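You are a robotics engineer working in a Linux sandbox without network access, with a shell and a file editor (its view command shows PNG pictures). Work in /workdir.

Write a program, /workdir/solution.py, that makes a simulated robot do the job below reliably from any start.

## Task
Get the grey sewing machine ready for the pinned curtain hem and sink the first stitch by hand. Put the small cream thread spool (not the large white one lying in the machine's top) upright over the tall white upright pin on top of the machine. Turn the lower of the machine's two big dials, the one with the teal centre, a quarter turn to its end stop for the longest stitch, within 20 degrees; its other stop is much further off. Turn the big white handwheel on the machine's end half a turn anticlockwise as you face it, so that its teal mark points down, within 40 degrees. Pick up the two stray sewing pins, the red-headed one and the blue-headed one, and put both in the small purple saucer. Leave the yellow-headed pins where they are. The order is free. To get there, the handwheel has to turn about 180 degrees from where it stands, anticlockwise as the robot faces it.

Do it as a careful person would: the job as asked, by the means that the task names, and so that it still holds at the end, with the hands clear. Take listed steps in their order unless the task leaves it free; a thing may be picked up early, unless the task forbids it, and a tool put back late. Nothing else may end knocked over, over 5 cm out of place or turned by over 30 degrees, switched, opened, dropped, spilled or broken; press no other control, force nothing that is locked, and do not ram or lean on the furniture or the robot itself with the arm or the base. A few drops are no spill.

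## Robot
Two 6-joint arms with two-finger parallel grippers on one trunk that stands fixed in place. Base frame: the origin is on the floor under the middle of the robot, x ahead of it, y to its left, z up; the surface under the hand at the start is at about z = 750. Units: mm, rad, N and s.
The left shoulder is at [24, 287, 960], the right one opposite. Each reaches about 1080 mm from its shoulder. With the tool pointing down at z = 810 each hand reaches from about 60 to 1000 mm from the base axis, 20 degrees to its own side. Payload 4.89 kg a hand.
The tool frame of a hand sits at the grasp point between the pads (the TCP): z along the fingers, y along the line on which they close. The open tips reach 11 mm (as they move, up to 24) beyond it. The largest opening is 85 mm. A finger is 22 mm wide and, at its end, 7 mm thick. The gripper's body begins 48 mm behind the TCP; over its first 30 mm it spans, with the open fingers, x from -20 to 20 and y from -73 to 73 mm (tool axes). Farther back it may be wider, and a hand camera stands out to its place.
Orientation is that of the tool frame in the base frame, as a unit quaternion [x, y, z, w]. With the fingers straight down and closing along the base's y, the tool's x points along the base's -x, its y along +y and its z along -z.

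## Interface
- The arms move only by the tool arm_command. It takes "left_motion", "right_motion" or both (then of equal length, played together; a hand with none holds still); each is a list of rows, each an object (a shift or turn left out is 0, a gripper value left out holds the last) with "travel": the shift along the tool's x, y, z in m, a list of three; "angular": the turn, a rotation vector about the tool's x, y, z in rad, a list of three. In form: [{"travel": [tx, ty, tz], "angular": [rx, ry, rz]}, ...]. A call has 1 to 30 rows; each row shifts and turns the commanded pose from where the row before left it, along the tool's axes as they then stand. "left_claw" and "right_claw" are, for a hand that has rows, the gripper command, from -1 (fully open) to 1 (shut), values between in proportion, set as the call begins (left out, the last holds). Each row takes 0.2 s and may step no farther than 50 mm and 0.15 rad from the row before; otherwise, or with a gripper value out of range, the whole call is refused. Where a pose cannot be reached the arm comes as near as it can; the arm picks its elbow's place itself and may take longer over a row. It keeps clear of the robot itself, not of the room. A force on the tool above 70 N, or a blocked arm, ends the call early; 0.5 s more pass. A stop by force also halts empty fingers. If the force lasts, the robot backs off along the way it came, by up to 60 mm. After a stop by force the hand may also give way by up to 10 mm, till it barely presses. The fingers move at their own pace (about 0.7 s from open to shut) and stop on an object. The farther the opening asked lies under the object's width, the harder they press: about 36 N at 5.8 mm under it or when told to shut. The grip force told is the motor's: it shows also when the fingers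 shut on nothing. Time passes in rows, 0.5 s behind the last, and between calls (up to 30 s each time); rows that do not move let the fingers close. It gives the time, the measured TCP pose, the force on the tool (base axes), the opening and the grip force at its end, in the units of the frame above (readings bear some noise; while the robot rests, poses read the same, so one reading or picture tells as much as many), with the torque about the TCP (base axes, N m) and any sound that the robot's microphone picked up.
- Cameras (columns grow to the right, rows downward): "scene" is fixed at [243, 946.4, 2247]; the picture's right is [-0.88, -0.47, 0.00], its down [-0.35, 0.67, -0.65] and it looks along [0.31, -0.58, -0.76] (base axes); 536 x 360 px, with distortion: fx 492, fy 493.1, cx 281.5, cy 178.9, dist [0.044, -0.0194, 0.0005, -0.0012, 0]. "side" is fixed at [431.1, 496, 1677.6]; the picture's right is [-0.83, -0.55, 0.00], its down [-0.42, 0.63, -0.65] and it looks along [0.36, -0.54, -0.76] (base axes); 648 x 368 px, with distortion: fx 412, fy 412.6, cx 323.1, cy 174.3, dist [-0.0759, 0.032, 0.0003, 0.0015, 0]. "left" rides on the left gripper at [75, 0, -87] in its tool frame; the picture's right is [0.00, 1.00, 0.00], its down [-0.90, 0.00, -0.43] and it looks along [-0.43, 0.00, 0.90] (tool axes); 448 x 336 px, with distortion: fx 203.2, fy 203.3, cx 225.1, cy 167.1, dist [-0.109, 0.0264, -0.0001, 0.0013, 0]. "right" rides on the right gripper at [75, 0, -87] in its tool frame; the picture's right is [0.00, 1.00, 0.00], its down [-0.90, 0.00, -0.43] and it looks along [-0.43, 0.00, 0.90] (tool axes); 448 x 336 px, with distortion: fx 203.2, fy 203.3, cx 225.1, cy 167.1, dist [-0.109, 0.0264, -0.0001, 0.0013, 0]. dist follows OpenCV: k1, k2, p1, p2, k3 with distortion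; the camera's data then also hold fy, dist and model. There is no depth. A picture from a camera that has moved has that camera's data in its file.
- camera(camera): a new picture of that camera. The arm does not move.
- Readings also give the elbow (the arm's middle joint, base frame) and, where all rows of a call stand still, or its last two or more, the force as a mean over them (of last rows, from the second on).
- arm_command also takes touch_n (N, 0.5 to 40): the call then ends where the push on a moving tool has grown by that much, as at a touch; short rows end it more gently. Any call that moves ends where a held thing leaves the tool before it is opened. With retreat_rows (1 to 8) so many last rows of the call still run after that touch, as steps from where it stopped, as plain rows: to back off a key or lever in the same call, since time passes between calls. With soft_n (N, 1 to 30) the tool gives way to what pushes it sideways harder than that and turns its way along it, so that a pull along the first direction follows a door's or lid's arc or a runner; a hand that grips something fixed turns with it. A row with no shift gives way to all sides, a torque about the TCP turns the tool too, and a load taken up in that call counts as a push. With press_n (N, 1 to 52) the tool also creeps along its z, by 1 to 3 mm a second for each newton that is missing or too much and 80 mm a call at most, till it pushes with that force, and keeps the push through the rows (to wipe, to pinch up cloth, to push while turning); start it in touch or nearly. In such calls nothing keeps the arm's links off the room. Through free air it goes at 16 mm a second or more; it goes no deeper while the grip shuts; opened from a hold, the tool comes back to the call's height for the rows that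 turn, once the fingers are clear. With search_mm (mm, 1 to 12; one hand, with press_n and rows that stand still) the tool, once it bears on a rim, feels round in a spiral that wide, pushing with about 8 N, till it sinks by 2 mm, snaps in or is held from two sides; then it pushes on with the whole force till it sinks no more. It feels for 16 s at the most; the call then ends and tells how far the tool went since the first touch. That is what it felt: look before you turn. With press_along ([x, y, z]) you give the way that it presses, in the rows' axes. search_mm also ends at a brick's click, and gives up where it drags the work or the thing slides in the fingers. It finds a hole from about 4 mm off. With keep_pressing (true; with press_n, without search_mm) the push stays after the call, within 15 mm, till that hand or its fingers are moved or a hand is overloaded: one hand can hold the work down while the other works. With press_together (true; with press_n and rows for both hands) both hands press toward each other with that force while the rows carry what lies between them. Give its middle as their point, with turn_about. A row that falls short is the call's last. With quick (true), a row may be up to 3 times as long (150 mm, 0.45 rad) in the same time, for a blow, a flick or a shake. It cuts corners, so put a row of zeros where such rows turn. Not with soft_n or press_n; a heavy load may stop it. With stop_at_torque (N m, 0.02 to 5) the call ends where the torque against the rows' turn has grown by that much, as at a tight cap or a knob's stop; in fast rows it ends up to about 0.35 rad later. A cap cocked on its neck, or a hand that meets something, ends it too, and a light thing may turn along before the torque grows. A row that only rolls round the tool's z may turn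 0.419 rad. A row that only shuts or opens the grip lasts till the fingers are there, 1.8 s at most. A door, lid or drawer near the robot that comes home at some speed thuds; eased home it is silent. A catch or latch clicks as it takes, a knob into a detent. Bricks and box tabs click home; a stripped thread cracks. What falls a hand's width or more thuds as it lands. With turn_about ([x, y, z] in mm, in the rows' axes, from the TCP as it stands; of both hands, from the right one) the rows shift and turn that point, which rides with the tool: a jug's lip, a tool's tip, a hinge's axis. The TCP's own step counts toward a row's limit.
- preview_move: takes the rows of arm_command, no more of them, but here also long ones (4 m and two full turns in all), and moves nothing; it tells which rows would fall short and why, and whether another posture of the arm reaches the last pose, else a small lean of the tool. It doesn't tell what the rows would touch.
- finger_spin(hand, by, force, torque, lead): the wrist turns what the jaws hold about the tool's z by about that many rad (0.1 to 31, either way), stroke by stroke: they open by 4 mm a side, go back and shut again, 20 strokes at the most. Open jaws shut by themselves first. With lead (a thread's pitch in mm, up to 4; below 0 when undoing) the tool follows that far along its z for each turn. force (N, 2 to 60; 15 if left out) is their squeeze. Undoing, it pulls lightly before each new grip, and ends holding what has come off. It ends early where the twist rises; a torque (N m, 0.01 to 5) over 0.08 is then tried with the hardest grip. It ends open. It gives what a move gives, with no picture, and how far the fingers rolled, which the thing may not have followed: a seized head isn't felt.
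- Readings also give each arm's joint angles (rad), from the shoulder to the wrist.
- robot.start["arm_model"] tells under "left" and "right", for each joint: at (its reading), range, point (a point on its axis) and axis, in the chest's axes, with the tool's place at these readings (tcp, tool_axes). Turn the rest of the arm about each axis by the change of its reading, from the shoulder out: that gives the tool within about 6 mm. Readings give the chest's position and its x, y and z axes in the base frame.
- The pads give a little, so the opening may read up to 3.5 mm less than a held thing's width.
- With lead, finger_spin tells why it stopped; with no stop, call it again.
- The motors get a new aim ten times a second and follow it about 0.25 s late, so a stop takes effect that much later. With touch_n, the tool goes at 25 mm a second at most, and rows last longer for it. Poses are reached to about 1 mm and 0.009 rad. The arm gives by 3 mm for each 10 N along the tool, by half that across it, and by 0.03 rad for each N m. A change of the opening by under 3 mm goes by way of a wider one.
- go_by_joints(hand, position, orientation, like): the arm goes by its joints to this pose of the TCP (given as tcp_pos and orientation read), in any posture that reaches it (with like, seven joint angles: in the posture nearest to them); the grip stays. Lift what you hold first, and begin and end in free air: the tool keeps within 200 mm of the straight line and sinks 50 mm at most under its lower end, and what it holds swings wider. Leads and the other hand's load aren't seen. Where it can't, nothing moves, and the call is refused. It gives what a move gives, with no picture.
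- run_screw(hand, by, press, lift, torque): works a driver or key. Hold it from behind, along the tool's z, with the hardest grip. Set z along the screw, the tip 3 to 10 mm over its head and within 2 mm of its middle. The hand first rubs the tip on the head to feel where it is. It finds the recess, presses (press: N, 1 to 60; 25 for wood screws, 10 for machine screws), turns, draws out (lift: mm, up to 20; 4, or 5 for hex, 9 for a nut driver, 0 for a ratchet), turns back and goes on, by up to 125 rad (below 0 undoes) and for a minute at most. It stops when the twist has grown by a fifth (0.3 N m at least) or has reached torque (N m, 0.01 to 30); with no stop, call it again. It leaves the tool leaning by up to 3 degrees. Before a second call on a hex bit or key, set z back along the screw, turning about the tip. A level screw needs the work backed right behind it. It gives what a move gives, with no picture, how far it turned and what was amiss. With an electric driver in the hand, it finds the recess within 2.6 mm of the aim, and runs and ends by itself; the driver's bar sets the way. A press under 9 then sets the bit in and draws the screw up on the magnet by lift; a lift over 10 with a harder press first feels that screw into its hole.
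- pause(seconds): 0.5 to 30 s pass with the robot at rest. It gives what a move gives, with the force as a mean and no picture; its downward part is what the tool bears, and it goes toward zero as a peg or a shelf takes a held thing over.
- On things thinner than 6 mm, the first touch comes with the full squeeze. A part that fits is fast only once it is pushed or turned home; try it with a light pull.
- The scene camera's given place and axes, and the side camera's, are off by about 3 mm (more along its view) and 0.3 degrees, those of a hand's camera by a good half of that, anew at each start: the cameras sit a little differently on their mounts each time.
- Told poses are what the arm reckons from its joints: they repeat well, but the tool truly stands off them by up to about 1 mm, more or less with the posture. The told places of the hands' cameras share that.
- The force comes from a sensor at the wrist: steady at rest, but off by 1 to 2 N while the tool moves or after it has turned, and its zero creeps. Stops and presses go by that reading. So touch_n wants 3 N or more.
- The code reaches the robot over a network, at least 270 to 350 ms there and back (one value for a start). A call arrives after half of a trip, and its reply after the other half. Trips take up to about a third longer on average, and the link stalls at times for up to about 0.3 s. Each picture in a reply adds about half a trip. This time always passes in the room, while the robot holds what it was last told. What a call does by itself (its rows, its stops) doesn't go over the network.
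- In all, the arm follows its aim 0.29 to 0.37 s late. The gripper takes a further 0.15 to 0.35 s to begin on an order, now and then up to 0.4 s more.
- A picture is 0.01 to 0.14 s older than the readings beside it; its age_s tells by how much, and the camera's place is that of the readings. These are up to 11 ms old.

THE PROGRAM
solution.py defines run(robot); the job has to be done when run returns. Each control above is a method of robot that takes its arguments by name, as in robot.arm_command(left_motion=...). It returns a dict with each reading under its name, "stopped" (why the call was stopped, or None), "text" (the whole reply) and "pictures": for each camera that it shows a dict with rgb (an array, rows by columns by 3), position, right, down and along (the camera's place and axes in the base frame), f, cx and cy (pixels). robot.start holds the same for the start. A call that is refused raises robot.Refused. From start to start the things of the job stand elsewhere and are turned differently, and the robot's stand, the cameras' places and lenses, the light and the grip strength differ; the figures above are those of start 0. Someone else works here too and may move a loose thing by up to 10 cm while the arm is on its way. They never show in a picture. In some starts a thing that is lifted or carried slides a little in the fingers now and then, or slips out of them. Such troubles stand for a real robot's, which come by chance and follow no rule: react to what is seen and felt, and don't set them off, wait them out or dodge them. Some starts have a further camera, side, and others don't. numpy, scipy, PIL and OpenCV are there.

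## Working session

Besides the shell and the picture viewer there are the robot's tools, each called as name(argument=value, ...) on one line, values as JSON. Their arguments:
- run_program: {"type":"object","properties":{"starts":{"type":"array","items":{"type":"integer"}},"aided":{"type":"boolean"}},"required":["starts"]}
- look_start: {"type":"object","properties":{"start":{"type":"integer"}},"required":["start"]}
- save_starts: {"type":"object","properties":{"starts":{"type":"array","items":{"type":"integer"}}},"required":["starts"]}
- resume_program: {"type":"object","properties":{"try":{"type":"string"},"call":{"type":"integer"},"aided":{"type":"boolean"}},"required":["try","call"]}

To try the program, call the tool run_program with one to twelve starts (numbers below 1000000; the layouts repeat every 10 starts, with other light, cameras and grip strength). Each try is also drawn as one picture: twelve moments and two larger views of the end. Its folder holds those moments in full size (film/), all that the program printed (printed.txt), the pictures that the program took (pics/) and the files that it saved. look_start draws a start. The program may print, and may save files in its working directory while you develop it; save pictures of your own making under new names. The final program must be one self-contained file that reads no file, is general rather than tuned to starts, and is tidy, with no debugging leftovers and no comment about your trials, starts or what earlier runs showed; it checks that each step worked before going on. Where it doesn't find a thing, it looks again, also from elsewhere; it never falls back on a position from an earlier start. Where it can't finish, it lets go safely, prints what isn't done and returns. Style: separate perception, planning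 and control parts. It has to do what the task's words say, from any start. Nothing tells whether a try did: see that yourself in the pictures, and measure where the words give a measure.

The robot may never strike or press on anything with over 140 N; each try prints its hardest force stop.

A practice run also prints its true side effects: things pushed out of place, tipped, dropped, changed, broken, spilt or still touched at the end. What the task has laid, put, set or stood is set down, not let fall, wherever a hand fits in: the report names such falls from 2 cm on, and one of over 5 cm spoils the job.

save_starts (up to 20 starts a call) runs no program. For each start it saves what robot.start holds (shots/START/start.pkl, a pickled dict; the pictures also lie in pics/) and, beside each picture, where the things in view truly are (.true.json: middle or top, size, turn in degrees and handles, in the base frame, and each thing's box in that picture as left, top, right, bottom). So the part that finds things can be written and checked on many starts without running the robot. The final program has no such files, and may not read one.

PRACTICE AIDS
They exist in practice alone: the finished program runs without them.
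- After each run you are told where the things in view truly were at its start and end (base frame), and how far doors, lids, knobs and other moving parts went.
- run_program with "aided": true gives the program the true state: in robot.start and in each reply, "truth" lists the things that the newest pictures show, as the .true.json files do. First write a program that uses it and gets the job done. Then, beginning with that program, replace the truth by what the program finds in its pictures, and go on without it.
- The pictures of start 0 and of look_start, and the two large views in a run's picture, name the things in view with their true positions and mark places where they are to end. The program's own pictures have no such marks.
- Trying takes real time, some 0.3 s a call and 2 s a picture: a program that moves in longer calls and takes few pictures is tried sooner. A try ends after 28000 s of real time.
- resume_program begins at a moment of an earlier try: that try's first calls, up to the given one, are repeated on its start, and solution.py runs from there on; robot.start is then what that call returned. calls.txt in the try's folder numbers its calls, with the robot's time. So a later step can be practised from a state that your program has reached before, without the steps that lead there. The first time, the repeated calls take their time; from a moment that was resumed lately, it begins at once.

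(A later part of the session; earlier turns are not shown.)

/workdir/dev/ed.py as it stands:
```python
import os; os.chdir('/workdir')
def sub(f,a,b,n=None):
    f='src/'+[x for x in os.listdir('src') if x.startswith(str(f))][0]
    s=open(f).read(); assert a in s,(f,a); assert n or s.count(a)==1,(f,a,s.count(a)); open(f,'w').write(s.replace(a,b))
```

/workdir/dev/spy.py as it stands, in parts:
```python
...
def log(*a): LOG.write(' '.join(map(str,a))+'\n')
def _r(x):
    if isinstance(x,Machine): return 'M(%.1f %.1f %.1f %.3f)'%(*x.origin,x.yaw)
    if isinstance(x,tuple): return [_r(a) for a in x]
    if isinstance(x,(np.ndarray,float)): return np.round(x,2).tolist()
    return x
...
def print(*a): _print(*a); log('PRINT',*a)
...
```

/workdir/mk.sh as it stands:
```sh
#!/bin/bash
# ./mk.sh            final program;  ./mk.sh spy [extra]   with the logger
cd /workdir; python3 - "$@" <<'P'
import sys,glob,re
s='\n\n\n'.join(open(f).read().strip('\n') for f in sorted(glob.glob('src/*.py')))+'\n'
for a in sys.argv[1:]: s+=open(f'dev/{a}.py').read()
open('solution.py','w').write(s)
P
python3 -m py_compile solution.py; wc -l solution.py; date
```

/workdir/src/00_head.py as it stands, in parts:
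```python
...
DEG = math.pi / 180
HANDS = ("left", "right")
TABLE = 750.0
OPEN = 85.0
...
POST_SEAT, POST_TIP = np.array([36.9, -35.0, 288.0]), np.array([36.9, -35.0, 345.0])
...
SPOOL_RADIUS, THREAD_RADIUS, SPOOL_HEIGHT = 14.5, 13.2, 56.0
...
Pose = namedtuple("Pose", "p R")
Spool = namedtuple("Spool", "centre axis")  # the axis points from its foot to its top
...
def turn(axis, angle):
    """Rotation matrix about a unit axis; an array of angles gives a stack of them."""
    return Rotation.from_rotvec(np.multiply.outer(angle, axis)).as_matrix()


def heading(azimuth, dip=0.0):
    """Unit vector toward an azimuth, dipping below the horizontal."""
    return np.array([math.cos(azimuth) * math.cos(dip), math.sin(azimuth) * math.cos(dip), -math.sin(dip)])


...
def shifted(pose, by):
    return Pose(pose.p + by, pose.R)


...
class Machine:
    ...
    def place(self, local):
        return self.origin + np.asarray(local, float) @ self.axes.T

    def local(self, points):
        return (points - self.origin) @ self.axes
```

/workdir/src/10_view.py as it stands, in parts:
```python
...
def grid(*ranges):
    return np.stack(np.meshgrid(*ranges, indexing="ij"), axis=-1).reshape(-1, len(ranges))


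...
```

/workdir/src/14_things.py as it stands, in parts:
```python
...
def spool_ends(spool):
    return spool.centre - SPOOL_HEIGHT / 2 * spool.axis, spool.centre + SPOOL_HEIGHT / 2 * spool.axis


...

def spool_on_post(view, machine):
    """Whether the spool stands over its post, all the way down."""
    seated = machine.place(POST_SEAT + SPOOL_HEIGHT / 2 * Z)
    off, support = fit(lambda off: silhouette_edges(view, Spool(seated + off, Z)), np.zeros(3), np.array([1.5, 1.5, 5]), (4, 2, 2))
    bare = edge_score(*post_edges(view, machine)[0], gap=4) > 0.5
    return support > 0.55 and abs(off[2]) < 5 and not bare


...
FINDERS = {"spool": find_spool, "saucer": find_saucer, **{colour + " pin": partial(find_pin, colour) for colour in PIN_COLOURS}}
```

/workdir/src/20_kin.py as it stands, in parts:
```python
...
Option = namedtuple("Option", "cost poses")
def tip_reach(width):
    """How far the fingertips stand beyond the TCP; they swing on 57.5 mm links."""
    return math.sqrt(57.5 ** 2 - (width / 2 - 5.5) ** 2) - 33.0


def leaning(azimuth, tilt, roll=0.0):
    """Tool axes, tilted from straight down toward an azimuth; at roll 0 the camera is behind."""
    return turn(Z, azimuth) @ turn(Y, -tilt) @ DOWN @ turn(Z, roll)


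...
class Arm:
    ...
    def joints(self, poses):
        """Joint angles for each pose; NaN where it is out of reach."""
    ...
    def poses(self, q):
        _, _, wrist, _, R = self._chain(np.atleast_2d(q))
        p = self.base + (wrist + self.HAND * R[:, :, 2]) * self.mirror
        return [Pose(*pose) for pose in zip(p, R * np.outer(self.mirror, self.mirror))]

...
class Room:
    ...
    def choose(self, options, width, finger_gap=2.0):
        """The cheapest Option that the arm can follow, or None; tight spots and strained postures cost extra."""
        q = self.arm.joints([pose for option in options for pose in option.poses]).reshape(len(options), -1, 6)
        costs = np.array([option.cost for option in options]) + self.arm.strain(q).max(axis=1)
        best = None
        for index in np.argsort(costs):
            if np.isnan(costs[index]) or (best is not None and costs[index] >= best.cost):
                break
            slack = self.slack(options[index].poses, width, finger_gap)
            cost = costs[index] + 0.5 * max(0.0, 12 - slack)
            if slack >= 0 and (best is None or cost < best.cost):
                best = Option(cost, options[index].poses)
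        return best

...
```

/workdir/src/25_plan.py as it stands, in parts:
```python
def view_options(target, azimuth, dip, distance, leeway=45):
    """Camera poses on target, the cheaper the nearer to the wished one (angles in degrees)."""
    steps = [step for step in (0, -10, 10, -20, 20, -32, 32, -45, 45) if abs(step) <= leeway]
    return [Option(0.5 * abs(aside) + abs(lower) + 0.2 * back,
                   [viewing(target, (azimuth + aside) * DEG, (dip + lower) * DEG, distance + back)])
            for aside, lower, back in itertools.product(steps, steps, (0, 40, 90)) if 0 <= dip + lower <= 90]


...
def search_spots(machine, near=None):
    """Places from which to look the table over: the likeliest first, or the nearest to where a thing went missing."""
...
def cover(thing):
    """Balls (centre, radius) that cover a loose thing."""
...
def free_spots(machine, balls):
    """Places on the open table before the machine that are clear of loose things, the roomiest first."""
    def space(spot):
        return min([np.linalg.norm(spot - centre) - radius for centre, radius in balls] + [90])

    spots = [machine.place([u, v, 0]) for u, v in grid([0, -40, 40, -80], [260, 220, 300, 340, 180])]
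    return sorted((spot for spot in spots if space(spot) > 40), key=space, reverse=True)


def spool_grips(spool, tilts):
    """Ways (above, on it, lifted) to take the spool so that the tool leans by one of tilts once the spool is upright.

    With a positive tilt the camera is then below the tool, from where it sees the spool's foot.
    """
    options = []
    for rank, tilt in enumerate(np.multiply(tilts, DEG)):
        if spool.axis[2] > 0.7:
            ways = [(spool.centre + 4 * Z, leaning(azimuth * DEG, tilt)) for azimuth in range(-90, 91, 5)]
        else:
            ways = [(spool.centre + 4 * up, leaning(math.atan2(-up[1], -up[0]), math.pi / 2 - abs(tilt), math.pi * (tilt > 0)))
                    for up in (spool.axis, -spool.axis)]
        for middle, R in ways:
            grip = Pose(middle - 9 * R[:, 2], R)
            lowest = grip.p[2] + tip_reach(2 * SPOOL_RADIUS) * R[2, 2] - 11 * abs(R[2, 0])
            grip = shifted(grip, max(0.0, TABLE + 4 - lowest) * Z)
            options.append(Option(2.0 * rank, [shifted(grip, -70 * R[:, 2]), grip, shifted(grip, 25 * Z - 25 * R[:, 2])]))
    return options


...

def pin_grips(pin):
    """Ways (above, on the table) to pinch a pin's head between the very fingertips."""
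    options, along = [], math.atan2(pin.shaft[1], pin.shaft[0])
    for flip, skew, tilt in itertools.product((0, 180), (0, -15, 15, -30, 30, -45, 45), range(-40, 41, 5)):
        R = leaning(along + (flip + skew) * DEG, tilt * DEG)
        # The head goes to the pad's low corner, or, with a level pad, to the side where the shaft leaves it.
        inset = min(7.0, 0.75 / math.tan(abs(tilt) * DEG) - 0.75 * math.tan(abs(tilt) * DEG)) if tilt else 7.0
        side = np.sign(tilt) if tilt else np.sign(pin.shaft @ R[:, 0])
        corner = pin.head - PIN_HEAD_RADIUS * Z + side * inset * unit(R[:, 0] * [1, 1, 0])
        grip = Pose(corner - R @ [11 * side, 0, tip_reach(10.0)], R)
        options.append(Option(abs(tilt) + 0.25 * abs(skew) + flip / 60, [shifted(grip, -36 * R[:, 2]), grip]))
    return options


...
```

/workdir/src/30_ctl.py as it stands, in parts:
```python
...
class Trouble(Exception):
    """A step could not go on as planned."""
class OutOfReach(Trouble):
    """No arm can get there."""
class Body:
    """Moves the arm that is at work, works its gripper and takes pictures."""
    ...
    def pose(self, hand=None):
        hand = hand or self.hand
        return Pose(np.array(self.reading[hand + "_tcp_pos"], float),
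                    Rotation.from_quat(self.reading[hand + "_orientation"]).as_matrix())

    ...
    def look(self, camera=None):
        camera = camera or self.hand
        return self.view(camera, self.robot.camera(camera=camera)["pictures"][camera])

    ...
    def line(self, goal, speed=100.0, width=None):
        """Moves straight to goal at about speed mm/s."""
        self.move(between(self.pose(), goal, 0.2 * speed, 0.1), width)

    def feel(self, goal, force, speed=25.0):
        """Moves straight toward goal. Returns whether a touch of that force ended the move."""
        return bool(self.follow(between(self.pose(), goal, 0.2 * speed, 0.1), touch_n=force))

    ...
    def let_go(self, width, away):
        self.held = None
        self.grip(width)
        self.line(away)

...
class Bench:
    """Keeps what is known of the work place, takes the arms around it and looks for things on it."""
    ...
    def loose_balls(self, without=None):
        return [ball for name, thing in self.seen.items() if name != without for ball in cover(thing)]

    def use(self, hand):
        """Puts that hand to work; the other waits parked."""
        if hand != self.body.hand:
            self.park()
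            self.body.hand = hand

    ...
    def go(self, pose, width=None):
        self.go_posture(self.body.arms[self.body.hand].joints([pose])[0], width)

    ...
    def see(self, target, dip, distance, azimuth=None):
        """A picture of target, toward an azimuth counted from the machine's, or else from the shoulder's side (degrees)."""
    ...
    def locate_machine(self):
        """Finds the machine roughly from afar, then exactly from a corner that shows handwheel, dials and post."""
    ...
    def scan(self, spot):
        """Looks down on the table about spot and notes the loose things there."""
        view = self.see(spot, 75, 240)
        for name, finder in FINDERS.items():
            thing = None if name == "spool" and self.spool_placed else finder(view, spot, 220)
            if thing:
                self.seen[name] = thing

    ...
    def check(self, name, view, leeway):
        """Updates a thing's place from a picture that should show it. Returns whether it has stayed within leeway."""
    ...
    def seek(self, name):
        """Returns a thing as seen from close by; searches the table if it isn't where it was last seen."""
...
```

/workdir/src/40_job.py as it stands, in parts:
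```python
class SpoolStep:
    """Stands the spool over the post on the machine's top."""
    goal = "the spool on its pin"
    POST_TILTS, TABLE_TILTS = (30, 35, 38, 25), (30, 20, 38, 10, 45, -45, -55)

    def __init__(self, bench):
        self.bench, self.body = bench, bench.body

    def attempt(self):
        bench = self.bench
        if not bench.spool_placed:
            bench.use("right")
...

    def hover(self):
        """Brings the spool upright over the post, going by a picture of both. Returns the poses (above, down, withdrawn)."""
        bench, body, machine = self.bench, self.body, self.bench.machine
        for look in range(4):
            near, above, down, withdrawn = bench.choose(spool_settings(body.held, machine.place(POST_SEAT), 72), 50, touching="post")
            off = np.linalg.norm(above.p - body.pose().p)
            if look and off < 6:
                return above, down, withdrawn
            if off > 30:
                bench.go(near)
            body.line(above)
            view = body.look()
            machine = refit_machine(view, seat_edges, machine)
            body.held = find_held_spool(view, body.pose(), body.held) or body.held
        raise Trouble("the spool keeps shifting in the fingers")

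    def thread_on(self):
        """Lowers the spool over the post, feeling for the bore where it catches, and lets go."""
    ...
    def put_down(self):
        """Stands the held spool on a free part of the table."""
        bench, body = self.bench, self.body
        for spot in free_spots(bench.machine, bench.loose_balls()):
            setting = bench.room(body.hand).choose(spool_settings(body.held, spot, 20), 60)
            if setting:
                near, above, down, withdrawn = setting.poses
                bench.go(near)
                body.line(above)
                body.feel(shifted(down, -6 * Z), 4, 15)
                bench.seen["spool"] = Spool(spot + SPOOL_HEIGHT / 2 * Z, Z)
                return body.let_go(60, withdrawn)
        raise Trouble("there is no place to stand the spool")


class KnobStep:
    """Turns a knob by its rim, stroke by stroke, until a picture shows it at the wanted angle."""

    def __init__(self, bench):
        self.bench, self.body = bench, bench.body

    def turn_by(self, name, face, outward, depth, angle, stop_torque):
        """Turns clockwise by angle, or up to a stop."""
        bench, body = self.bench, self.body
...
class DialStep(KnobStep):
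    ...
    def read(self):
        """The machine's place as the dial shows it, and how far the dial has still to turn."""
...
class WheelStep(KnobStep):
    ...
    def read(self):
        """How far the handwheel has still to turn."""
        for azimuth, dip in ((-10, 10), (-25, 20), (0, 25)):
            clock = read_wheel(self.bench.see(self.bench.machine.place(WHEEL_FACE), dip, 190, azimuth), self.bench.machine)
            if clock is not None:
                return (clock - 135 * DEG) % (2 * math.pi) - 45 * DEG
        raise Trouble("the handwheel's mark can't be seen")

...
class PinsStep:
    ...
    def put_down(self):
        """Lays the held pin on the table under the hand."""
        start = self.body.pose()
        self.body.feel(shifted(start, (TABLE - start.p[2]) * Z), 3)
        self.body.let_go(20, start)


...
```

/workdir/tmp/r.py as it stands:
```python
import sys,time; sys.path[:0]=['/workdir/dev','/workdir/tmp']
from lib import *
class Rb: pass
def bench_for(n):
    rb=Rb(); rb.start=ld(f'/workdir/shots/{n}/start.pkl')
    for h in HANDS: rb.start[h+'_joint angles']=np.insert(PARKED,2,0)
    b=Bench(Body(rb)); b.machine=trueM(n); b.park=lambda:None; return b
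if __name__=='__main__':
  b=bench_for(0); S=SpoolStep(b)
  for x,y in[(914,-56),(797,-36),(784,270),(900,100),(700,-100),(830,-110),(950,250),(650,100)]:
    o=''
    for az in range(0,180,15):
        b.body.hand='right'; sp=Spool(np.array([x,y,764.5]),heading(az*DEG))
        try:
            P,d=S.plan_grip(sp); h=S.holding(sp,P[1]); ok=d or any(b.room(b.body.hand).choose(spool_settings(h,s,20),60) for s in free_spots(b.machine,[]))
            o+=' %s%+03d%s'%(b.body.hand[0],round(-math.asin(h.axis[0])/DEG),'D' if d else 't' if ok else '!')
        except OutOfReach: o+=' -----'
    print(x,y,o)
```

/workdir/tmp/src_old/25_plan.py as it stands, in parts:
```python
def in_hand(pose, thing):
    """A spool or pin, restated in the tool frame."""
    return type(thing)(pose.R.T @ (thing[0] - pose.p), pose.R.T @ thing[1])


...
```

View /workdir/tmp/z.png

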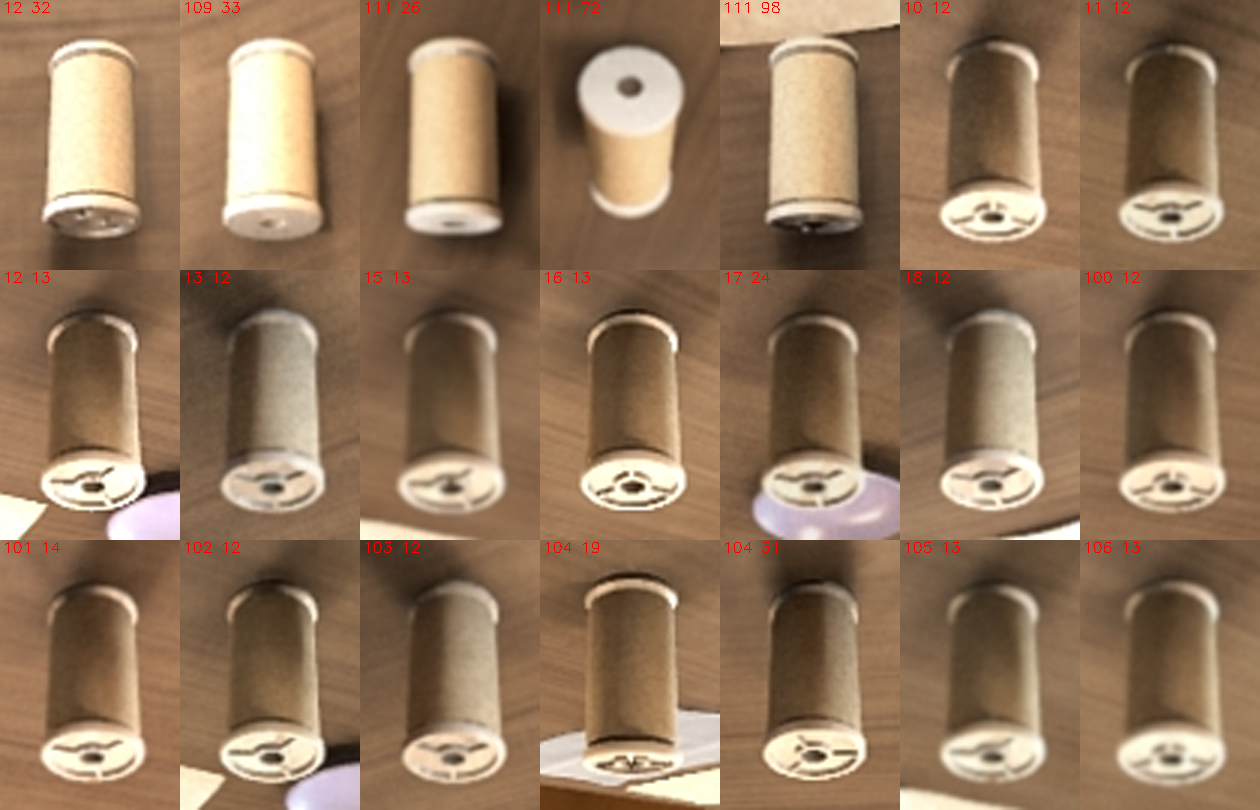

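```bash
cd /workdir; grep -E "^[0-9]+ |PRINT" runs/010_start111/log.txt | sed -e 's/ T \[[^]]*\]//' | awk '$1==29{f=1} $1==63{f=0} f' | cut -c1-170; grep -E "^(5[0-7])[ :]" runs/010_start111/calls.txt | cut -c1-200
```

```text
29 73.8 take.line R 4  [684.6, -7.0, 819.8] F [0.3, 0.1, 0.0] w 28.4 43.0  
PRINT Working on the spool on its pin: there is no place to stand the spool
30 82.1 seek.scan.see.go R 25  [633.1, -303.0, 840.7] F [-2.8, -1.9, -9.4] w 28.4 42.4  
32 86.5 seek.scan.see.go R 14  [538.6, -298.1, 881.4] F [-0.4, 0.7, -2.9] w 28.4 43.1  
34 91.1 seek.scan.see.go R 14  [825.6, -144.4, 881.6] F [-1.2, 0.3, -4.9] w 28.4 42.9  
36 95.1 seek.scan.see.go R 11  [559.3, -157.8, 880.9] F [-0.6, 0.4, -5.0] w 28.4 42.8  
38 98.4 seek.scan.see.go R 7  [735.7, -88.7, 882.7] F [-1.0, 0.1, -4.5] w 28.4 42.5  
40 101.3 seek.scan.see.go R 5  [622.9, 14.0, 881.7] F [-0.2, 0.5, -3.4] w 28.4 43.7  
42 104.3 seek.scan.see.go R 7  [818.0, 12.0, 878.9] F [-1.0, -0.2, -4.7] w 28.4 42.8  
44 108.8 seek.scan.see.go R 13  [468.9, 2.3, 882.6] F [-0.6, 0.5, -3.7] w 28.4 43.1  
46 112.5 seek.scan.see.go R 10  [724.7, 97.9, 878.1] F [-1.4, 0.0, -4.7] w 28.4 42.4  
48 115.2 seek.scan.see.go R 4  [823.7, 147.8, 860.5] F [-1.6, -1.2, -7.0] w 28.4 42.7  
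PRINT Working on the spool on its pin: the spool is nowhere to be seen
50 121.9 seek.scan.see.go R 19  [634.1, -303.3, 839.2] F [-2.7, -1.7, -9.7] w 28.4 43.0  
52 126.6 seek.scan.see.go R 15  [538.8, -297.0, 880.9] F [0.0, 0.3, -2.8] w 28.4 42.7  
54 131.3 seek.scan.see.go R 14  [826.1, -146.4, 880.8] F [-1.1, 0.2, -4.6] w 28.4 43.0  
56 135.3 seek.scan.see.go R 11  [559.4, -157.0, 881.9] F [-0.7, 0.4, -4.6] w 28.4 42.9  
58 138.6 seek.scan.see.go R 7  [735.1, -86.7, 881.5] F [-1.2, 0.4, -4.4] w 0.0 14.6  
PRINT Working on the spool on its pin: it slipped from the fingers
59 140.3 seek.scan.see.go R 3 {'claw': -1.0} [665.7, -119.6, 881.6] F [-0.9, -0.3, -3.9] w 84.8 0.1  
61 143.0 seek.inspect.see.go R 5 {'claw': -1.0} [802.1, -53.7, 848.1] F [-1.7, 0.2, -5.0] w 84.8 0.1  
50 121.9 s arm_command
51 122.3 s camera
52 126.6 s arm_command
53 127.0 s camera
54 131.3 s arm_command
55 131.7 s camera
56 135.3 s arm_command
57 135.7 s camera
```

```bash
cd /workdir; ls runs/010_start111 | grep -v pkl; ls runs | head -50 | tr '\n' ' '; grep -rl "let fall" runs/010_start111 2>/dev/null | head; grep -E "^[0-9]+ |PRINT" runs/010_start10[179]/log.txt | grep -B1 "slipped" | sed -e 's/ T \[[^]]*\]//' | cut -c1-200
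```

```text
calls.txt
film
film.png
log.txt
pics
printed.txt
solution.py
002_start3 003_start3 004_start2 005_start2 006_start0 006_start1 006_start2 006_start3 006_start4 006_start5 006_start6 006_start7 006_start8 006_start9 008_start0 008_start4 009_start10 009_start11 009_start12 009_start13 009_start15 009_start16 009_start17 009_start18 010_start100 010_start101 010_start102 010_start103 010_start104 010_start105 010_start106 010_start107 010_start108 010_start109 010_start110 010_start111 runs/010_start101/log.txt:66 162.9 take.line L 4  [786.9, 138.1, 810.3] F [0.3, 0.0, -1.2] w 0.0 28.1  
runs/010_start101/log.txt:PRINT Working on both stray pins in the saucer: it slipped from the fingers
--
runs/010_start107/log.txt:70 168.4 take.line L 4  [914.9, 261.4, 811.0] F [0.5, -0.9, 0.3] w 0.0 23.4  
runs/010_start107/log.txt:PRINT Working on both stray pins in the saucer: it slipped from the fingers
--
runs/010_start109/log.txt:17 45.3 thread_on.hover.go R 19  [841.1, -176.2, 1066.2] F [2.0, 0.2, -0.3] w 0.0 20.7 STOP 16 (right hand): the held thing left the tool ['heard: thud']
runs/010_start109/log.txt:PRINT Working on the spool on its pin: it slipped from the fingers
--
runs/010_start109/log.txt:37 90.4 thread_on.hover.go R 30  [780.6, -49.6, 1097.8] F [0.7, 1.4, -0.1] w 0.0 20.9 STOP 29 (right hand): the held thing left the tool ['heard: thud, thud']
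runs/010_start109/log.txt:PRINT Working on the spool on its pin: it slipped from the fingers
--
runs/010_start109/log.txt:205 425.0 take.line L 3  [827.2, 112.5, 810.1] F [-0.2, 0.0, -0.3] w 0.0 19.8  
runs/010_start109/log.txt:PRINT Working on both stray pins in the saucer: it slipped from the fingers
```

```bash
cd /workdir; cp -r src tmp/src_010; cat > dev/e6.py <<'E'
import sys; sys.path.insert(0,'/workdir/dev')
from ed import sub
import re
s=open('src/25_plan.py').read()
a=s.index('def spool_grips'); b=s.index('def pin_grips')
s=s[:a]+'''def girth(held):
    """How wide a held spool is between the pads."""
    return SPOOL_HEIGHT if abs(held.axis[1]) > 0.7 else 2 * SPOOL_RADIUS


def spool_holds(spool):
    """The holds that the spool offers, the best first: each as the spool in the tool frame and the ways (above, on it, lifted) there.

    A standing spool is taken from any side; a lying one across its thread or else by its two ends.
    """
    if abs(spool.axis[2]) > 0.7:
        leans = [(np.arange(-180, 180, 5) * DEG, tilt) for tilt in (30, 35, 38, 25, 20, 10, 45, -45, -52)]
    else:
        along = math.atan2(spool.axis[1], spool.axis[0])
        leans = [([along + (quarter + flip) * DEG], side * tilt)
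                 for quarter, tilt, side, flip in itertools.product((0, 90), (5, 20, 35, 52, 45, 60), (1, -1), (0, 180))]
    holds = []
    for azimuths, tilt in leans:
        options = []
        for R in (leaning(azimuth, tilt * DEG) for azimuth in azimuths):
            p = spool.centre - 5 * (spool.axis @ R[:, 2]) * spool.axis - 9 * R[:, 2]
            p[2] = max(p[2], TABLE + 4 - tip_reach(girth(in_hand(Pose(p, R), spool))) * R[2, 2] + 11 * abs(R[2, 0]))
            options.append(Option(0.0, [Pose(p - 70 * R[:, 2], R), Pose(p, R), Pose(p + 25 * Z - 25 * R[:, 2], R)]))
        holds.append((in_hand(options[0].poses[1], spool), options))
    return holds


def suits_post(held):
    """Whether a hold leaves the spool's foot free and in the camera's sight."""
    return held.axis @ heading(math.pi, 35 * DEG) > math.cos(12 * DEG)


def spool_settings(held, goal, rise):
    """Ways (near, above, down, withdrawn) to set the held spool down as goal, coming from rise above it."""
    aligned = Rotation.align_vectors([goal.axis], [held.axis])[0].as_matrix()
    options = []
    for R in turn(goal.axis, np.arange(0, 360, 5) * DEG) @ aligned:
        if R[2, 2] < -0.45:
            down = Pose(goal.centre - R @ held.centre, R)
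            above = shifted(down, rise * Z)
            options.append(Option(30 * abs(R[2, 1]), [shifted(above, -25 * R[:, 2]), above, down, shifted(down, -65 * R[:, 2])]))
    return options


def resting_places(machine, balls):
    """Where the spool can wait for a better hold: upright on the free table, or lying there with its top toward the arms."""
    spots = free_spots(machine, balls)[:3]
    return ([Spool(spot + SPOOL_HEIGHT / 2 * Z, Z) for spot in spots]
            + [Spool(spot + SPOOL_RADIUS * Z, heading(160 * DEG)) for spot in spots])


'''+s[b:]
open('src/25_plan.py','w').write(s)
sub(20,'''        q = self.arm.joints([pose for option in options for pose in option.poses])''','''        if not options:
            return None
        q = self.arm.joints([pose for option in options for pose in option.poses])''')
s=open('src/40_job.py').read()
a=s.index('    POST_TILTS'); b=s.index('    def hover')
s=s[:a]+'''    PLAY = 21.0  # how much wider than the spool the fingers open

    def __init__(self, bench):
        self.bench, self.body = bench, bench.body

    def attempt(self):
        bench = self.bench
        if not bench.spool_placed:
            self.fetch()
            self.thread_on()
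            if spool_on_post(self.body.look(), bench.machine):
                return
        if not spool_on_post(bench.see(seated_spool(bench.machine).centre, 20, 220, -40), bench.machine):
            bench.spool_placed = False
            raise Trouble("the spool is not on the pin")

    def fetch(self):
        """Gets the spool into a hold that suits the post, setting it down on the way where it offers none."""
        for _ in range(4):
            self.bench.use("right")
            if self.take(self.tell_ends(self.bench.seek("spool"))):
                return
            self.put_down()
        raise Trouble("the spool offers no hold that suits the pin")

    def tell_ends(self, spool):
        return spool

    def setting(self, hand, held, goal):
        """How that hand can set the spool down as goal, or None."""
        high = goal.centre[2] > TABLE + SPOOL_HEIGHT
        room = self.bench.room(hand, "post" if high else "spool")
        return room.choose(spool_settings(held, goal, 72 if high else 20), girth(held) + self.PLAY, 2 if high else 0)

    def plan_grip(self, spool):
        """The best hold, the poses that lead to it, and whether it serves for the post or only for a resting place."""
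        bench, seated = self.bench, seated_spool(self.bench.machine)
        holds = spool_holds(spool)
        for goal in [seated] + resting_places(bench.machine, bench.loose_balls("spool")):
            for (held, options), hand in itertools.product(holds, reversed(HANDS)):
                if goal is seated and not suits_post(held):
                    continue
                grip = bench.room(hand, "spool").choose(options, girth(held) + self.PLAY)
                if grip and self.setting(hand, held, goal):
                    bench.use(hand)
                    return held, grip.poses, goal is seated
        raise OutOfReach("the spool is out of reach")

    def take(self, spool):
        """Picks the spool up. Returns whether it can go straight to the post."""
        bench, body = self.bench, self.body
        held, (above, grip, lifted), direct = self.plan_grip(spool)
        bench.go(above, girth(held) + self.PLAY)
        if not bench.check("spool", body.look(), 8):
            raise Trouble("the spool has moved")
        shift = bench.seen["spool"].centre - spool.centre
        if body.feel(shifted(grip, shift), 6) or abs(body.grip(0) - girth(held)) > 4:
            body.let_go(girth(held) + self.PLAY, above)
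            raise Trouble("the fingers missed the spool")
        body.held = Spool(in_hand(body.pose(), bench.seen.pop("spool")).centre * (X + Z), held.axis)
        body.line(shifted(lifted, shift), 70)
        return direct

'''+s[b:]
s=s.replace('spool_settings(body.held, machine.place(POST_SEAT), 72)','spool_settings(body.held, seated_spool(machine), 72)')
a=s.index('        """Stands the held spool on a free'); b=s.index('class KnobStep')
s=s[:a]+'''        """Sets the held spool down on a free part of the table."""
        bench, body = self.bench, self.body
        for goal in resting_places(bench.machine, bench.loose_balls()):
            setting = self.setting(body.hand, body.held, goal)
            if setting:
                near, above, down, withdrawn = setting.poses
                bench.go(near)
                body.line(above)
                body.feel(shifted(down, -12 * Z), 4, 15)
                bench.seen["spool"] = goal
                return body.let_go(girth(body.held) + self.PLAY, withdrawn)
        raise Trouble("there is no place to set the spool down")


'''+s[b:]
open('src/40_job.py','w').write(s)
sub(14,'''    seated = machine.place(POST_SEAT + SPOOL_HEIGHT / 2 * Z)
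''','''    seated = seated_spool(machine).centre
''')
sub(14,'''def spool_on_post(''','''def seated_spool(machine):
    return Spool(machine.place(POST_SEAT + SPOOL_HEIGHT / 2 * Z), Z)


def spool_on_post(''')
E
python3 dev/e6.py; cat > tmp/r3.py <<'E'
from r import *
n=int(sys.argv[1]); b=bench_for(n); S=SpoolStep(b); T=0
def code(sp):
    global T
    b.body.hand='right'; t=time.time()
    try:
        h,P,d=S.plan_grip(sp); up=any(S.setting(b.body.hand,h,g) for g in resting_places(b.machine,[])[:3])
        o=' %s%s%02d%s'%(b.body.hand[0],'e' if girth(h)>40 else 'a',round(math.acos(-P[1].R[2,2])/DEG),'D' if d else 's' if up else '_')
    except OutOfReach: o=' -----'
    T=max(T,time.time()-t); return o
for u,v in[(0,260),(-40,340),(40,180),(100,110),(100,125),(-16,50),(-30,50),(233,327),(253,213),(180,200),(-250,200),(-150,-50),(0,560)]:
    c=b.machine.place([u,v,14.5])
    print('%4d %4d'%(u,v),''.join(code(Spool(c,heading(az*DEG-.18))) for az in range(0,360,30)),'|',code(Spool(c,heading(160*DEG))),code(Spool(c+13.5*Z,Z)),code(Spool(c+13.5*Z,-Z)))
print(T)
E
cd tmp; python3 r3.py 0 > r3a.txt & python3 r3.py 7 > r3b.txt; wait; cat r3a.txt r3b.txt
```

```text
   0  260  le05_ la05_ la05_ la35D la35D ra35D ra35D la35D la35D la05_ la05_ la05_ |  ra35D  ra45D  -----
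 -40  340  le05_ la05_ la35D la35D la35D ra35D ra35D la35D ra35D la35D la05_ la05_ |  ra35D  ra45D  -----
  40  180  le20_ le20_ le20_ la35D la35D la35D ra35D la35D le20_ le20_ le20_ ----- |  ra45D  ra45D  -----
 100  110  ----- ----- ----- ----- ----- ----- ----- ----- ----- ----- ----- ----- |  -----  -----  -----
 100  125  ----- le45_ ----- ----- la35D ----- ----- le45_ ----- ----- ----- ----- |  -----  la35s  -----
 -16   50  ----- ----- ----- ----- ----- ----- la35s ----- ----- ----- ----- ----- |  -----  -----  -----
 -30   50  ----- ----- ----- ----- ----- ra45D la35s ----- ----- ----- ----- ----- |  ra45D  ra45D  -----
 233  327  ----- ----- ----- ----- ----- ----- ----- ----- ----- ----- ----- ----- |  -----  -----  -----
 253  213  ----- ----- ----- ----- ----- ----- ----- ----- ----- ----- ----- ----- |  -----  -----  -----
 180  200  ----- ----- ----- ----- ----- la52s ----- ----- ----- ----- ----- ----- |  -----  la52s  -----
-250  200  la35D ra35D ra35D ra35D ra35D ra35D ra35D la35D la35D la35D la35D ra35D |  ra35D  ra45D  -----
-150  -50  la05_ la05_ le05_ le05_ ra45D la35s la35D la05_ le05_ le05_ le05_ ----- |  la35D  ra45D  -----
   0  560  la05_ la05_ la05_ la35D la35D la35D la35D la35D la35D la35D la05_ la05_ |  la35D  la30s  -----
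2.7651631832122803
   0  260  le20_ le05_ le05_ la35s la35s ra35D ra35D ra35s la35s le05_ le05_ le20_ |  ra35D  ra45D  -----
 -40  340  le05_ la05_ la05_ la35s la35s la35s ra35D ra35s ra35D la05_ la05_ la05_ |  ra35D  ra45D  -----
  40  180  ----- le35_ le20_ le20_ la35s ra45D ra35D la35s le20_ le20_ ----- ----- |  ra35D  ra45D  -----
 100  110  ----- ----- ----- ----- ----- ----- ----- ----- ----- ----- ----- ----- |  -----  -----  -----
 100  125  ----- ----- ----- ----- ----- ----- ----- ----- ----- ----- ----- ----- |  -----  -----  -----
 -16   50  ----- ----- ----- ----- ----- ----- la35s ----- ----- ----- ----- ----- |  -----  -----  -----
 -30   50  ----- ----- ----- ----- ----- ra45D la35s ----- ----- ----- ----- ----- |  ra45D  ra45D  -----
 233  327  ----- ----- ----- ----- ----- ----- ----- ----- ----- ----- ----- ----- |  -----  -----  -----
 253  213  ----- ----- ----- ----- ----- ----- ----- ----- ----- ----- ----- ----- |  -----  -----  -----
 180  200  ----- ----- ----- ----- ----- ----- ----- ----- ----- ----- ----- ----- |  -----  -----  -----
-250  200  ra35D ra35D ra35D ra35D ra35D ra35D ra35D ra35s la35s la35s la35s ra35D |  ra35D  ra45D  -----
-150  -50  ----- ----- le05_ le05_ ra45D la35s la35s la20_ le05_ le05_ le20_ ----- |  la35s  ra45D  -----
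   0  560  le05_ le05_ la05_ la05_ la35s la35s la35s la35s la35s la35s la05_ le05_ |  la35s  la30s  -----
2.3165528774261475
```

```bash
cd /workdir; cat > dev/e7.py <<'E'
import sys; sys.path.insert(0,'/workdir/dev')
from ed import sub
s=open('src/25_plan.py').read()
a=s.index('def spool_holds'); b=s.index('def spool_settings')
s=s[:a]+'''def spool_grip(spool, azimuth, tilt, short=0):
    """The way (above, on it, lifted) to take the spool with a leaning hand that may stop short of its full depth."""
    R = leaning(azimuth * DEG, tilt * DEG)
    p = spool.centre - 5 * (spool.axis @ R[:, 2]) * spool.axis - (9 + short) * R[:, 2]
    p[2] = max(p[2], TABLE + 4 - tip_reach(2 * SPOOL_RADIUS) * R[2, 2] + 11 * abs(R[2, 0]))
    return [Pose(p - 70 * R[:, 2], R), Pose(p, R), Pose(p + 25 * Z - 25 * R[:, 2], R)]


def spool_holds(spool):
    """The holds that the spool offers, the best first: each as the spool in the tool frame and the ways to it.

    A standing spool is taken from any side. A lying one is taken across its thread or else
    by its two ends; where the hand has to come askew, the closing pads turn it straight.
    """
    if abs(spool.axis[2]) > 0.7:
        groups = [[Option(0.0, spool_grip(spool, azimuth, tilt)) for azimuth in range(-180, 180, 5)]
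                  for tilt in (30, 35, 38, 25, 20, 10, 45, 52, -45, -52)]
    else:
        along = math.atan2(spool.axis[1], spool.axis[0]) / DEG
        groups = [[Option(0.3 * abs(skew) + short, spool_grip(spool, along + quarter + flip + skew, side * tilt, short))
                   for skew, short in itertools.product(skews, (0, 8))]
                  for quarter, skews in ((0, (0, -10, 10, -20, 20, -30, 30)), (90, (0, -8, 8, -16, 16)))
                  for tilt, side, flip in itertools.product((5, 20, 35, 52, 45, 60), (1, -1), (0, 180))]
    return [(in_hand(options[0].poses[1], spool), options) for options in groups]


def suits_post(held):
    """Whether a hold leaves the spool's foot free and in the camera's sight."""
    return held.axis @ heading(math.pi, 55 * DEG) > math.cos(12 * DEG)


'''+s[b:]
open('src/25_plan.py','w').write(s)
sub(25,'''            + [Spool(spot + SPOOL_RADIUS * Z, heading(160 * DEG)) for spot in spots])''','''            + [Spool(spot + SPOOL_RADIUS * Z, heading(azimuth * DEG)) for azimuth in (150, 110, 250) for spot in spots])''')
sub(25,'grid([0, -40, 40, -80], [260, 220, 300, 340, 180])','grid([-130, -90, -170, -50], [270, 230, 310, 350, 390])')
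sub(40,'''    PLAY = 21.0  # how much wider than the spool the fingers open
''','')
sub(40,'girth(held) + self.PLAY, 2 if high else 0)','*((50, 2) if high else (70, 0)))')
sub(40,'girth(held) + self.PLAY','70',9)
sub(40,'girth(body.held) + self.PLAY','70')
E
python3 dev/e7.py; sed -i 's/160\*DEG/150*DEG/; s/(-250,200)/(-130,270),(-50,390),(150,380),(200,300)/' tmp/r3.py; cd tmp; python3 r3.py 0 > r3a.txt & python3 r3.py 7 > r3b.txt; wait; python3 r3.py 1 > r3c.txt; cat r3a.txt r3b.txt r3c.txt
```

```text
   0  260  la05_ la05_ la35s la35s ra52D ra52D ra52D ra52D ra45D la35s la05_ la05_ |  ra52D  ra30D  la45_
 -40  340  ra05_ la35s la35s la35s ra52D ra52D ra52D ra52D ra45D ra45D la35s ra05_ |  ra52D  ra30D  la45_
  40  180  la20_ la20_ la35s ra35s ra52D ra52D ra52D ra45D la20_ la20_ la20_ la20_ |  ra52D  ra35D  la45_
 100  110  ----- ----- ----- la52s la52s ----- ----- ----- ----- la52_ la52_ ----- |  -----  -----  -----
 100  125  le52_ le35_ ----- la35s la35s la35s le52_ le35_ ----- la35_ la35_ la35_ |  la52s  la35s  la45_
 -16   50  ----- ----- re52_ ----- ----- ----- ra52D ----- re52_ ----- ----- ----- |  ra52D  -----  -----
 -30   50  la35_ ----- re35_ re35_ ra52D ra52D ra52D ----- re35_ re35_ la35_ la35_ |  ra52D  ra30D  la45_
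 233  327  ----- ----- ----- ----- ----- ----- ----- ----- ----- ----- ----- ----- |  -----  -----  -----
 253  213  ----- ----- ----- ----- ----- ----- ----- ----- ----- ----- ----- ----- |  -----  -----  -----
 180  200  la52_ ----- le52_ ----- la52s la52s la52s ----- le52_ ----- la52_ la52_ |  la52s  la52s  -----
-130  270  la35s la35s la35s ra45D ra52D ra52D ra52D ra52D ra45D ra45D ra35s ra05_ |  ra52D  ra30D  la45_
 -50  390  la05_ la35s la35s la35s la35s ra52D ra52D ra52D ra52D ra52D la35s la05_ |  ra52D  ra30D  la45_
 150  380  la20_ la20_ le20_ la35s la35s la35s la35s la35s la35s le20_ la20_ la20_ |  la35s  la30s  la45_
 200  300  la52_ ----- le52_ ----- la52s la52s la52s ----- le52_ ----- la52_ la52_ |  la52s  la45s  la45_
-150  -50  la05_ la05_ la05_ le05_ ra52D ra52D ra52D la35s la05_ le05_ la05_ la05_ |  ra52D  ra38D  la45_
   0  560  la05_ la05_ la35s la35s la35s la35s la35s la35s la35s la35s la35s la05_ |  la35s  la30s  la45_
6.015447378158569
   0  260  la05_ la05_ la35s la35s ra52D ra52D ra52D ra52D ra35s la35s la05_ la05_ |  ra52D  ra30D  la45_
 -40  340  la05_ la05_ la35s la35s la35s ra52D ra52D ra52D ra45D ra45D la05_ la05_ |  ra52D  ra30D  la45_
  40  180  le35_ le20_ le20_ la35s ra52D ra52D ra52D ra45D le20_ le20_ le20_ la20_ |  ra52D  ra35D  la45_
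 100  110  ----- ----- ----- ----- ----- ----- ----- ----- ----- ----- ----- ----- |  -----  -----  -----
 100  125  ----- ----- ----- ----- la52s la52s ----- ----- ----- ----- la52_ la52_ |  la52s  -----  -----
 -16   50  ----- ----- re52_ ----- ----- ----- ra52D ----- re52_ ----- ----- ----- |  ra52D  -----  -----
 -30   50  la35_ ----- re35_ re35_ ra52D ra52D ra52D ----- re35_ re35_ la35_ la35_ |  ra52D  ra30D  la45_
 233  327  ----- ----- ----- ----- ----- ----- ----- ----- ----- ----- ----- ----- |  -----  -----  -----
 253  213  ----- ----- ----- ----- ----- ----- ----- ----- ----- ----- ----- ----- |  -----  -----  -----
 180  200  ----- ----- ----- ----- ----- ----- ----- ----- ----- ----- ----- ----- |  -----  -----  -----
-130  270  ra05_ la35s la35s ra35s ra52D ra52D ra52D ra52D ra52D ra45D ra35s ra05_ |  ra52D  ra30D  la45_
 -50  390  la05_ la05_ la35s la35s la35s ra52D ra52D ra52D ra52D ra52D la35s la05_ |  ra52D  ra30D  la45_
 150  380  la35_ le52_ le35_ le35_ la52s la35s la35s la35s le35_ le35_ le52_ la35_ |  la35s  la35s  la45_
 200  300  ----- ----- ----- ----- ----- ----- ----- ----- ----- ----- ----- ----- |  -----  -----  -----
-150  -50  la05_ la05_ le05_ le05_ ra52D ra52D ra52D la35s la20_ le05_ la05_ la05_ |  ra52D  ra38D  la45_
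   0  560  la05_ la05_ la05_ la35s la35s la35s la35s la35s la35s la35s la35s la05_ |  la35s  la30s  la45_
4.866489887237549
   0  260  la05_ la35s ra35s ra45D ra52D ra52D ra52D ra52D ra45D ra35s la05_ la05_ |  ra52D  ra30D  ra45_
 -40  340  ra05_ la35s la35s ra45D ra52D ra52D ra52D ra52D ra52D ra52D la35s ra05_ |  ra52D  ra30D  ra45_
  40  180  la05_ la05_ ra45D ra45D ra52D ra52D ra52D ra45D la05_ la05_ la05_ la05_ |  ra52D  ra30D  ra45_
 100  110  le52_ le52_ ----- la35s la35s ----- le52_ le52_ ----- la35_ la35_ ----- |  -----  la45s  la45_
 100  125  le35_ le35_ la52s la35s la35s la35s le35_ le35_ la52_ la35_ la35_ la35_ |  la52s  la30s  la45_
 -16   50  ra52_ ----- re52_ ----- ----- ----- ra52D ----- re52_ ----- ----- ----- |  ra52D  -----  -----
 -30   50  la35_ ----- re35_ re35_ ra52D ra52D ra52D ----- re35_ re35_ la35_ la35_ |  ra52D  ra30D  ra45_
 233  327  la35_ le35_ re35_ la52s la35s ra52D ra52D la35s re35_ re35_ le52_ la35_ |  ra52D  ra30D  ra45_
 253  213  ----- re52_ re52_ ----- ra52D ra52D ----- re52_ re52_ ----- ra52_ ra52_ |  ra52D  ra45D  ra45_
 180  200  la35_ re35_ le35_ ra52D ra52D ra52D la35s la52s le35_ le35_ la35_ la35_ |  ra52D  ra38D  ra45_
-130  270  ra45D ra45D ra52D ra52D ra52D ra52D ra52D ra52D ra52D ra52D ra35s ra05_ |  ra52D  ra30D  ra45_
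 -50  390  ra35s la35s la35s ra45D ra52D ra52D ra52D ra52D ra52D ra52D la35s ra35s |  ra52D  ra30D  ra45_
 150  380  ra20_ ra20_ la35s la35s ra52D ra52D ra52D ra52D la35s la52s la20_ ra20_ |  ra52D  ra30D  ra45_
 200  300  ra20_ re35_ re20_ la35s ra52D ra52D ra52D la35s re20_ re35_ ra20_ ra20_ |  ra52D  ra30D  ra45_
-150  -50  la05_ la05_ la20_ le05_ ra52D ra52D ra52D la35s la20_ le05_ le05_ la05_ |  ra52D  ra35D  ra45_
   0  560  la05_ la35s la35s la35s la35s ra52D ra52D ra52D ra52D ra52D ra52D ra52D |  ra52D  ra30D  ra45_
6.646055459976196
```

```bash
cd /workdir; cat > dev/e8.py <<'E'
import sys; sys.path.insert(0,'/workdir/dev')
from ed import sub
sub(25,'''def girth(held):''','''def end_views(spool):
    """Camera poses that look slantwise at either end of a lying spool."""
    along = math.atan2(spool.axis[1], spool.axis[0]) / DEG
    foot, top = spool_ends(spool)
    return view_options(foot, along, 40, 150) + view_options(top, along + 180, 40, 150)


def girth(held):''')
E
python3 dev/e8.py; cat > dev/tour.py <<'E'

# practice only (aided): lays the spool in awkward places and photographs it
def _run(robot):
    bench=Bench(Body(robot)); body=bench.body; S=SpoolStep(bench); known={'axis':Z}
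    rng=np.random.default_rng(int(robot.start['left_tcp_pos'][0]*10))
    def pseudo(view,centre,half):
        t=[t for t in robot.truth or [] if t['name']=='thread spool']
        if t: known['c']=np.array(t[0]['centre'],float)
        if 'c' not in known: return None
        log('TRUE',_r(known['c']),_r(known['axis']*known.get('flip',1)),t[0].get('tilt') if t else None)
        return Spool(known['c'],known['axis'])
    FINDERS['spool']=pseudo
    bench.locate_machine(); M=bench.machine
    for spot in search_spots(M)[:2]: bench.scan(spot)
    def sample(kind):
        a=heading(rng.uniform(0,6.283))
        if kind=='hem': return Spool(M.place([rng.uniform(175,270),rng.uniform(215,450),14.5]),a)
        if kind=='wall': return Spool(M.place([rng.uniform(10,160),rng.uniform(112,135),14.5]),a)
        if kind=='end': return Spool(M.place([rng.uniform(-260,-190),rng.uniform(30,120),14.5]),a)
        if kind=='far': return Spool(M.place([rng.uniform(0,140),rng.uniform(480,600),14.5]),a)
        if kind=='saucer': return Spool(bench.seen['saucer'].foot+58*np.cross(a,Z)+14.5*Z,a)
        if kind=='flip': return resting_places(M,bench.loose_balls())[0]
    def feasible(g):
        if g.axis[2]<.5 and min(M.local(np.array(spool_ends(g)))[:,1])<110 and M.local(g.centre)[0]>0: return False
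        if min([np.linalg.norm(c-d)-r-q for c,r in bench.loose_balls() for d,q in cover(g)]+[9])<0: return False
        return S.setting(body.hand,body.held,g)
    for kind in ['hem','wall','hem',rng.choice(['end','far']),'saucer','flip']:
      try:
        if kind=='flip':
            S.take(bench.seek('spool')); g=Spool(sample(kind).centre-13.5*Z,heading(2.9)); st=S.setting(body.hand,body.held,g)
            if not st: S.put_down(); known['axis']=bench.seen['spool'].axis; continue
        else:
            S.take(bench.seek('spool'))
            for _ in range(150):
                g=sample(kind); st=feasible(g)
                if st: break
            else:
                log('NOGOAL',kind); S.put_down(); known['axis']=bench.seen['spool'].axis; continue
        def lay(st,g):
            near,above,down,withdrawn=st.poses
            bench.go(near); body.line(above); body.feel(shifted(down,-12*Z),4,15); bench.seen['spool']=g; body.let_go(70,withdrawn)
            known['axis']=g.axis; known['c']=g.centre; log('LAID',kind,_r(g))
        lay(st,g)
        if kind=='flip':
            known['axis']=-known['axis']; known['flip']=-1; bench.seen['spool']=Spool(g.centre,-g.axis)
            while known['axis'][2]<.5:
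                S.take(bench.seek('spool')); S.put_down(); known['axis']=bench.seen['spool'].axis
            known['axis']=-Z; known['flip']=1; g=bench.seen['spool']=Spool(bench.seen['spool'].centre,-Z)
        def far_view(): pseudo(bench.see(g.centre*[1,1,0]+[rng.uniform(-80,80),rng.uniform(-110,110),750],75,240),0,0)
        def end_view(o):
            pose,=bench.choose(o,OPEN,20); bench.go(pose,OPEN); pseudo(body.look(),0,0)
        for _ in range(2):
            with suppress(OutOfReach): far_view()
        if kind!='flip':
            with suppress(OutOfReach): end_view(end_views(g))
      except Trouble as e:
        log('TROUBLE',kind,e)
        if body.held: S.put_down(); known['axis']=bench.seen['spool'].axis
        if 'slipped' in str(e): return
    S.fetch(); S.thread_on(); log('ONPOST',spool_on_post(body.look(),M))
_pd=SpoolStep.put_down
E
python3 - <<'E'
s=open('/workdir/dev/tour.py').read()
s=s.replace("_pd=SpoolStep.put_down\n","")
s=s.replace("    FINDERS['spool']=pseudo\n","""    FINDERS['spool']=pseudo
    pd=S.put_down
    def put_down(): pd(); known['axis']=bench.seen['spool'].axis; known['c']=bench.seen['spool'].centre
    S.put_down=put_down
""")
open('/workdir/dev/tour.py','w').write(s)
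E
./mk.sh spy tour; cat dev/fake.py | head -40
```

```text
1552 solution.py
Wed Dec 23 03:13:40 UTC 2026
# a kinematic stand-in for the robot, to catch plain errors before a real try
import pickle,json,glob,numpy as np
from scipy.spatial.transform import Rotation
class Fake:
    class Refused(Exception): pass
    def __init__(s,m,n,pins):
        s.m=m; s.start=pickle.load(open(f'/workdir/shots/{n}/start.pkl','rb'))
        s.start['truth']=json.load(open(f'/workdir/shots/{n}/pics/000_scene.true.json'))['things']+[{'name':'loose pin','centre':[x,y,751],'yaw':w} for x,y,w in pins]
        s.r=dict(s.start); s.arms={h:m.Arm(h,s.start) for h in m.HANDS}
    def camera(s,camera): return dict(s.r,pictures=s.start['pictures'])
    def pause(s,seconds): return dict(s.r)
    def arm_command(s,**k):
        for h in s.m.HANDS:
            if h+'_motion' not in k: continue
            p=np.array(s.r[h+'_tcp_pos']); R=Rotation.from_quat(s.r[h+'_orientation']).as_matrix()
            assert 1<=len(k[h+'_motion'])<=30
            for row in k[h+'_motion']:
                assert np.linalg.norm(row['travel'])<=.05 and np.linalg.norm(row['angular'])<=.15
                p=p+R@row['travel']*1000; R=R@Rotation.from_rotvec(row['angular']).as_matrix(); s.r['clock']+=.2
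            a=s.arms[h]; lo,hi=a.low,a.high; a.low,a.high=lo-.1,hi+.1; q=a.joints([s.m.Pose(p,R)])[0]; a.low,a.high=lo,hi; assert not np.isnan(q).any()
            s.r.update({h+'_tcp_pos':p.round(1).tolist(),h+'_orientation':Rotation.from_matrix(R).as_quat().tolist(),h+'_joint angles':np.insert(q,2,0).tolist()})
            if h+'_claw' in k: s.r[h+'_width']=(1-k[h+'_claw'])*42.5
        s.r['clock']+=1
        return dict(s.r,pictures={},text='')
```

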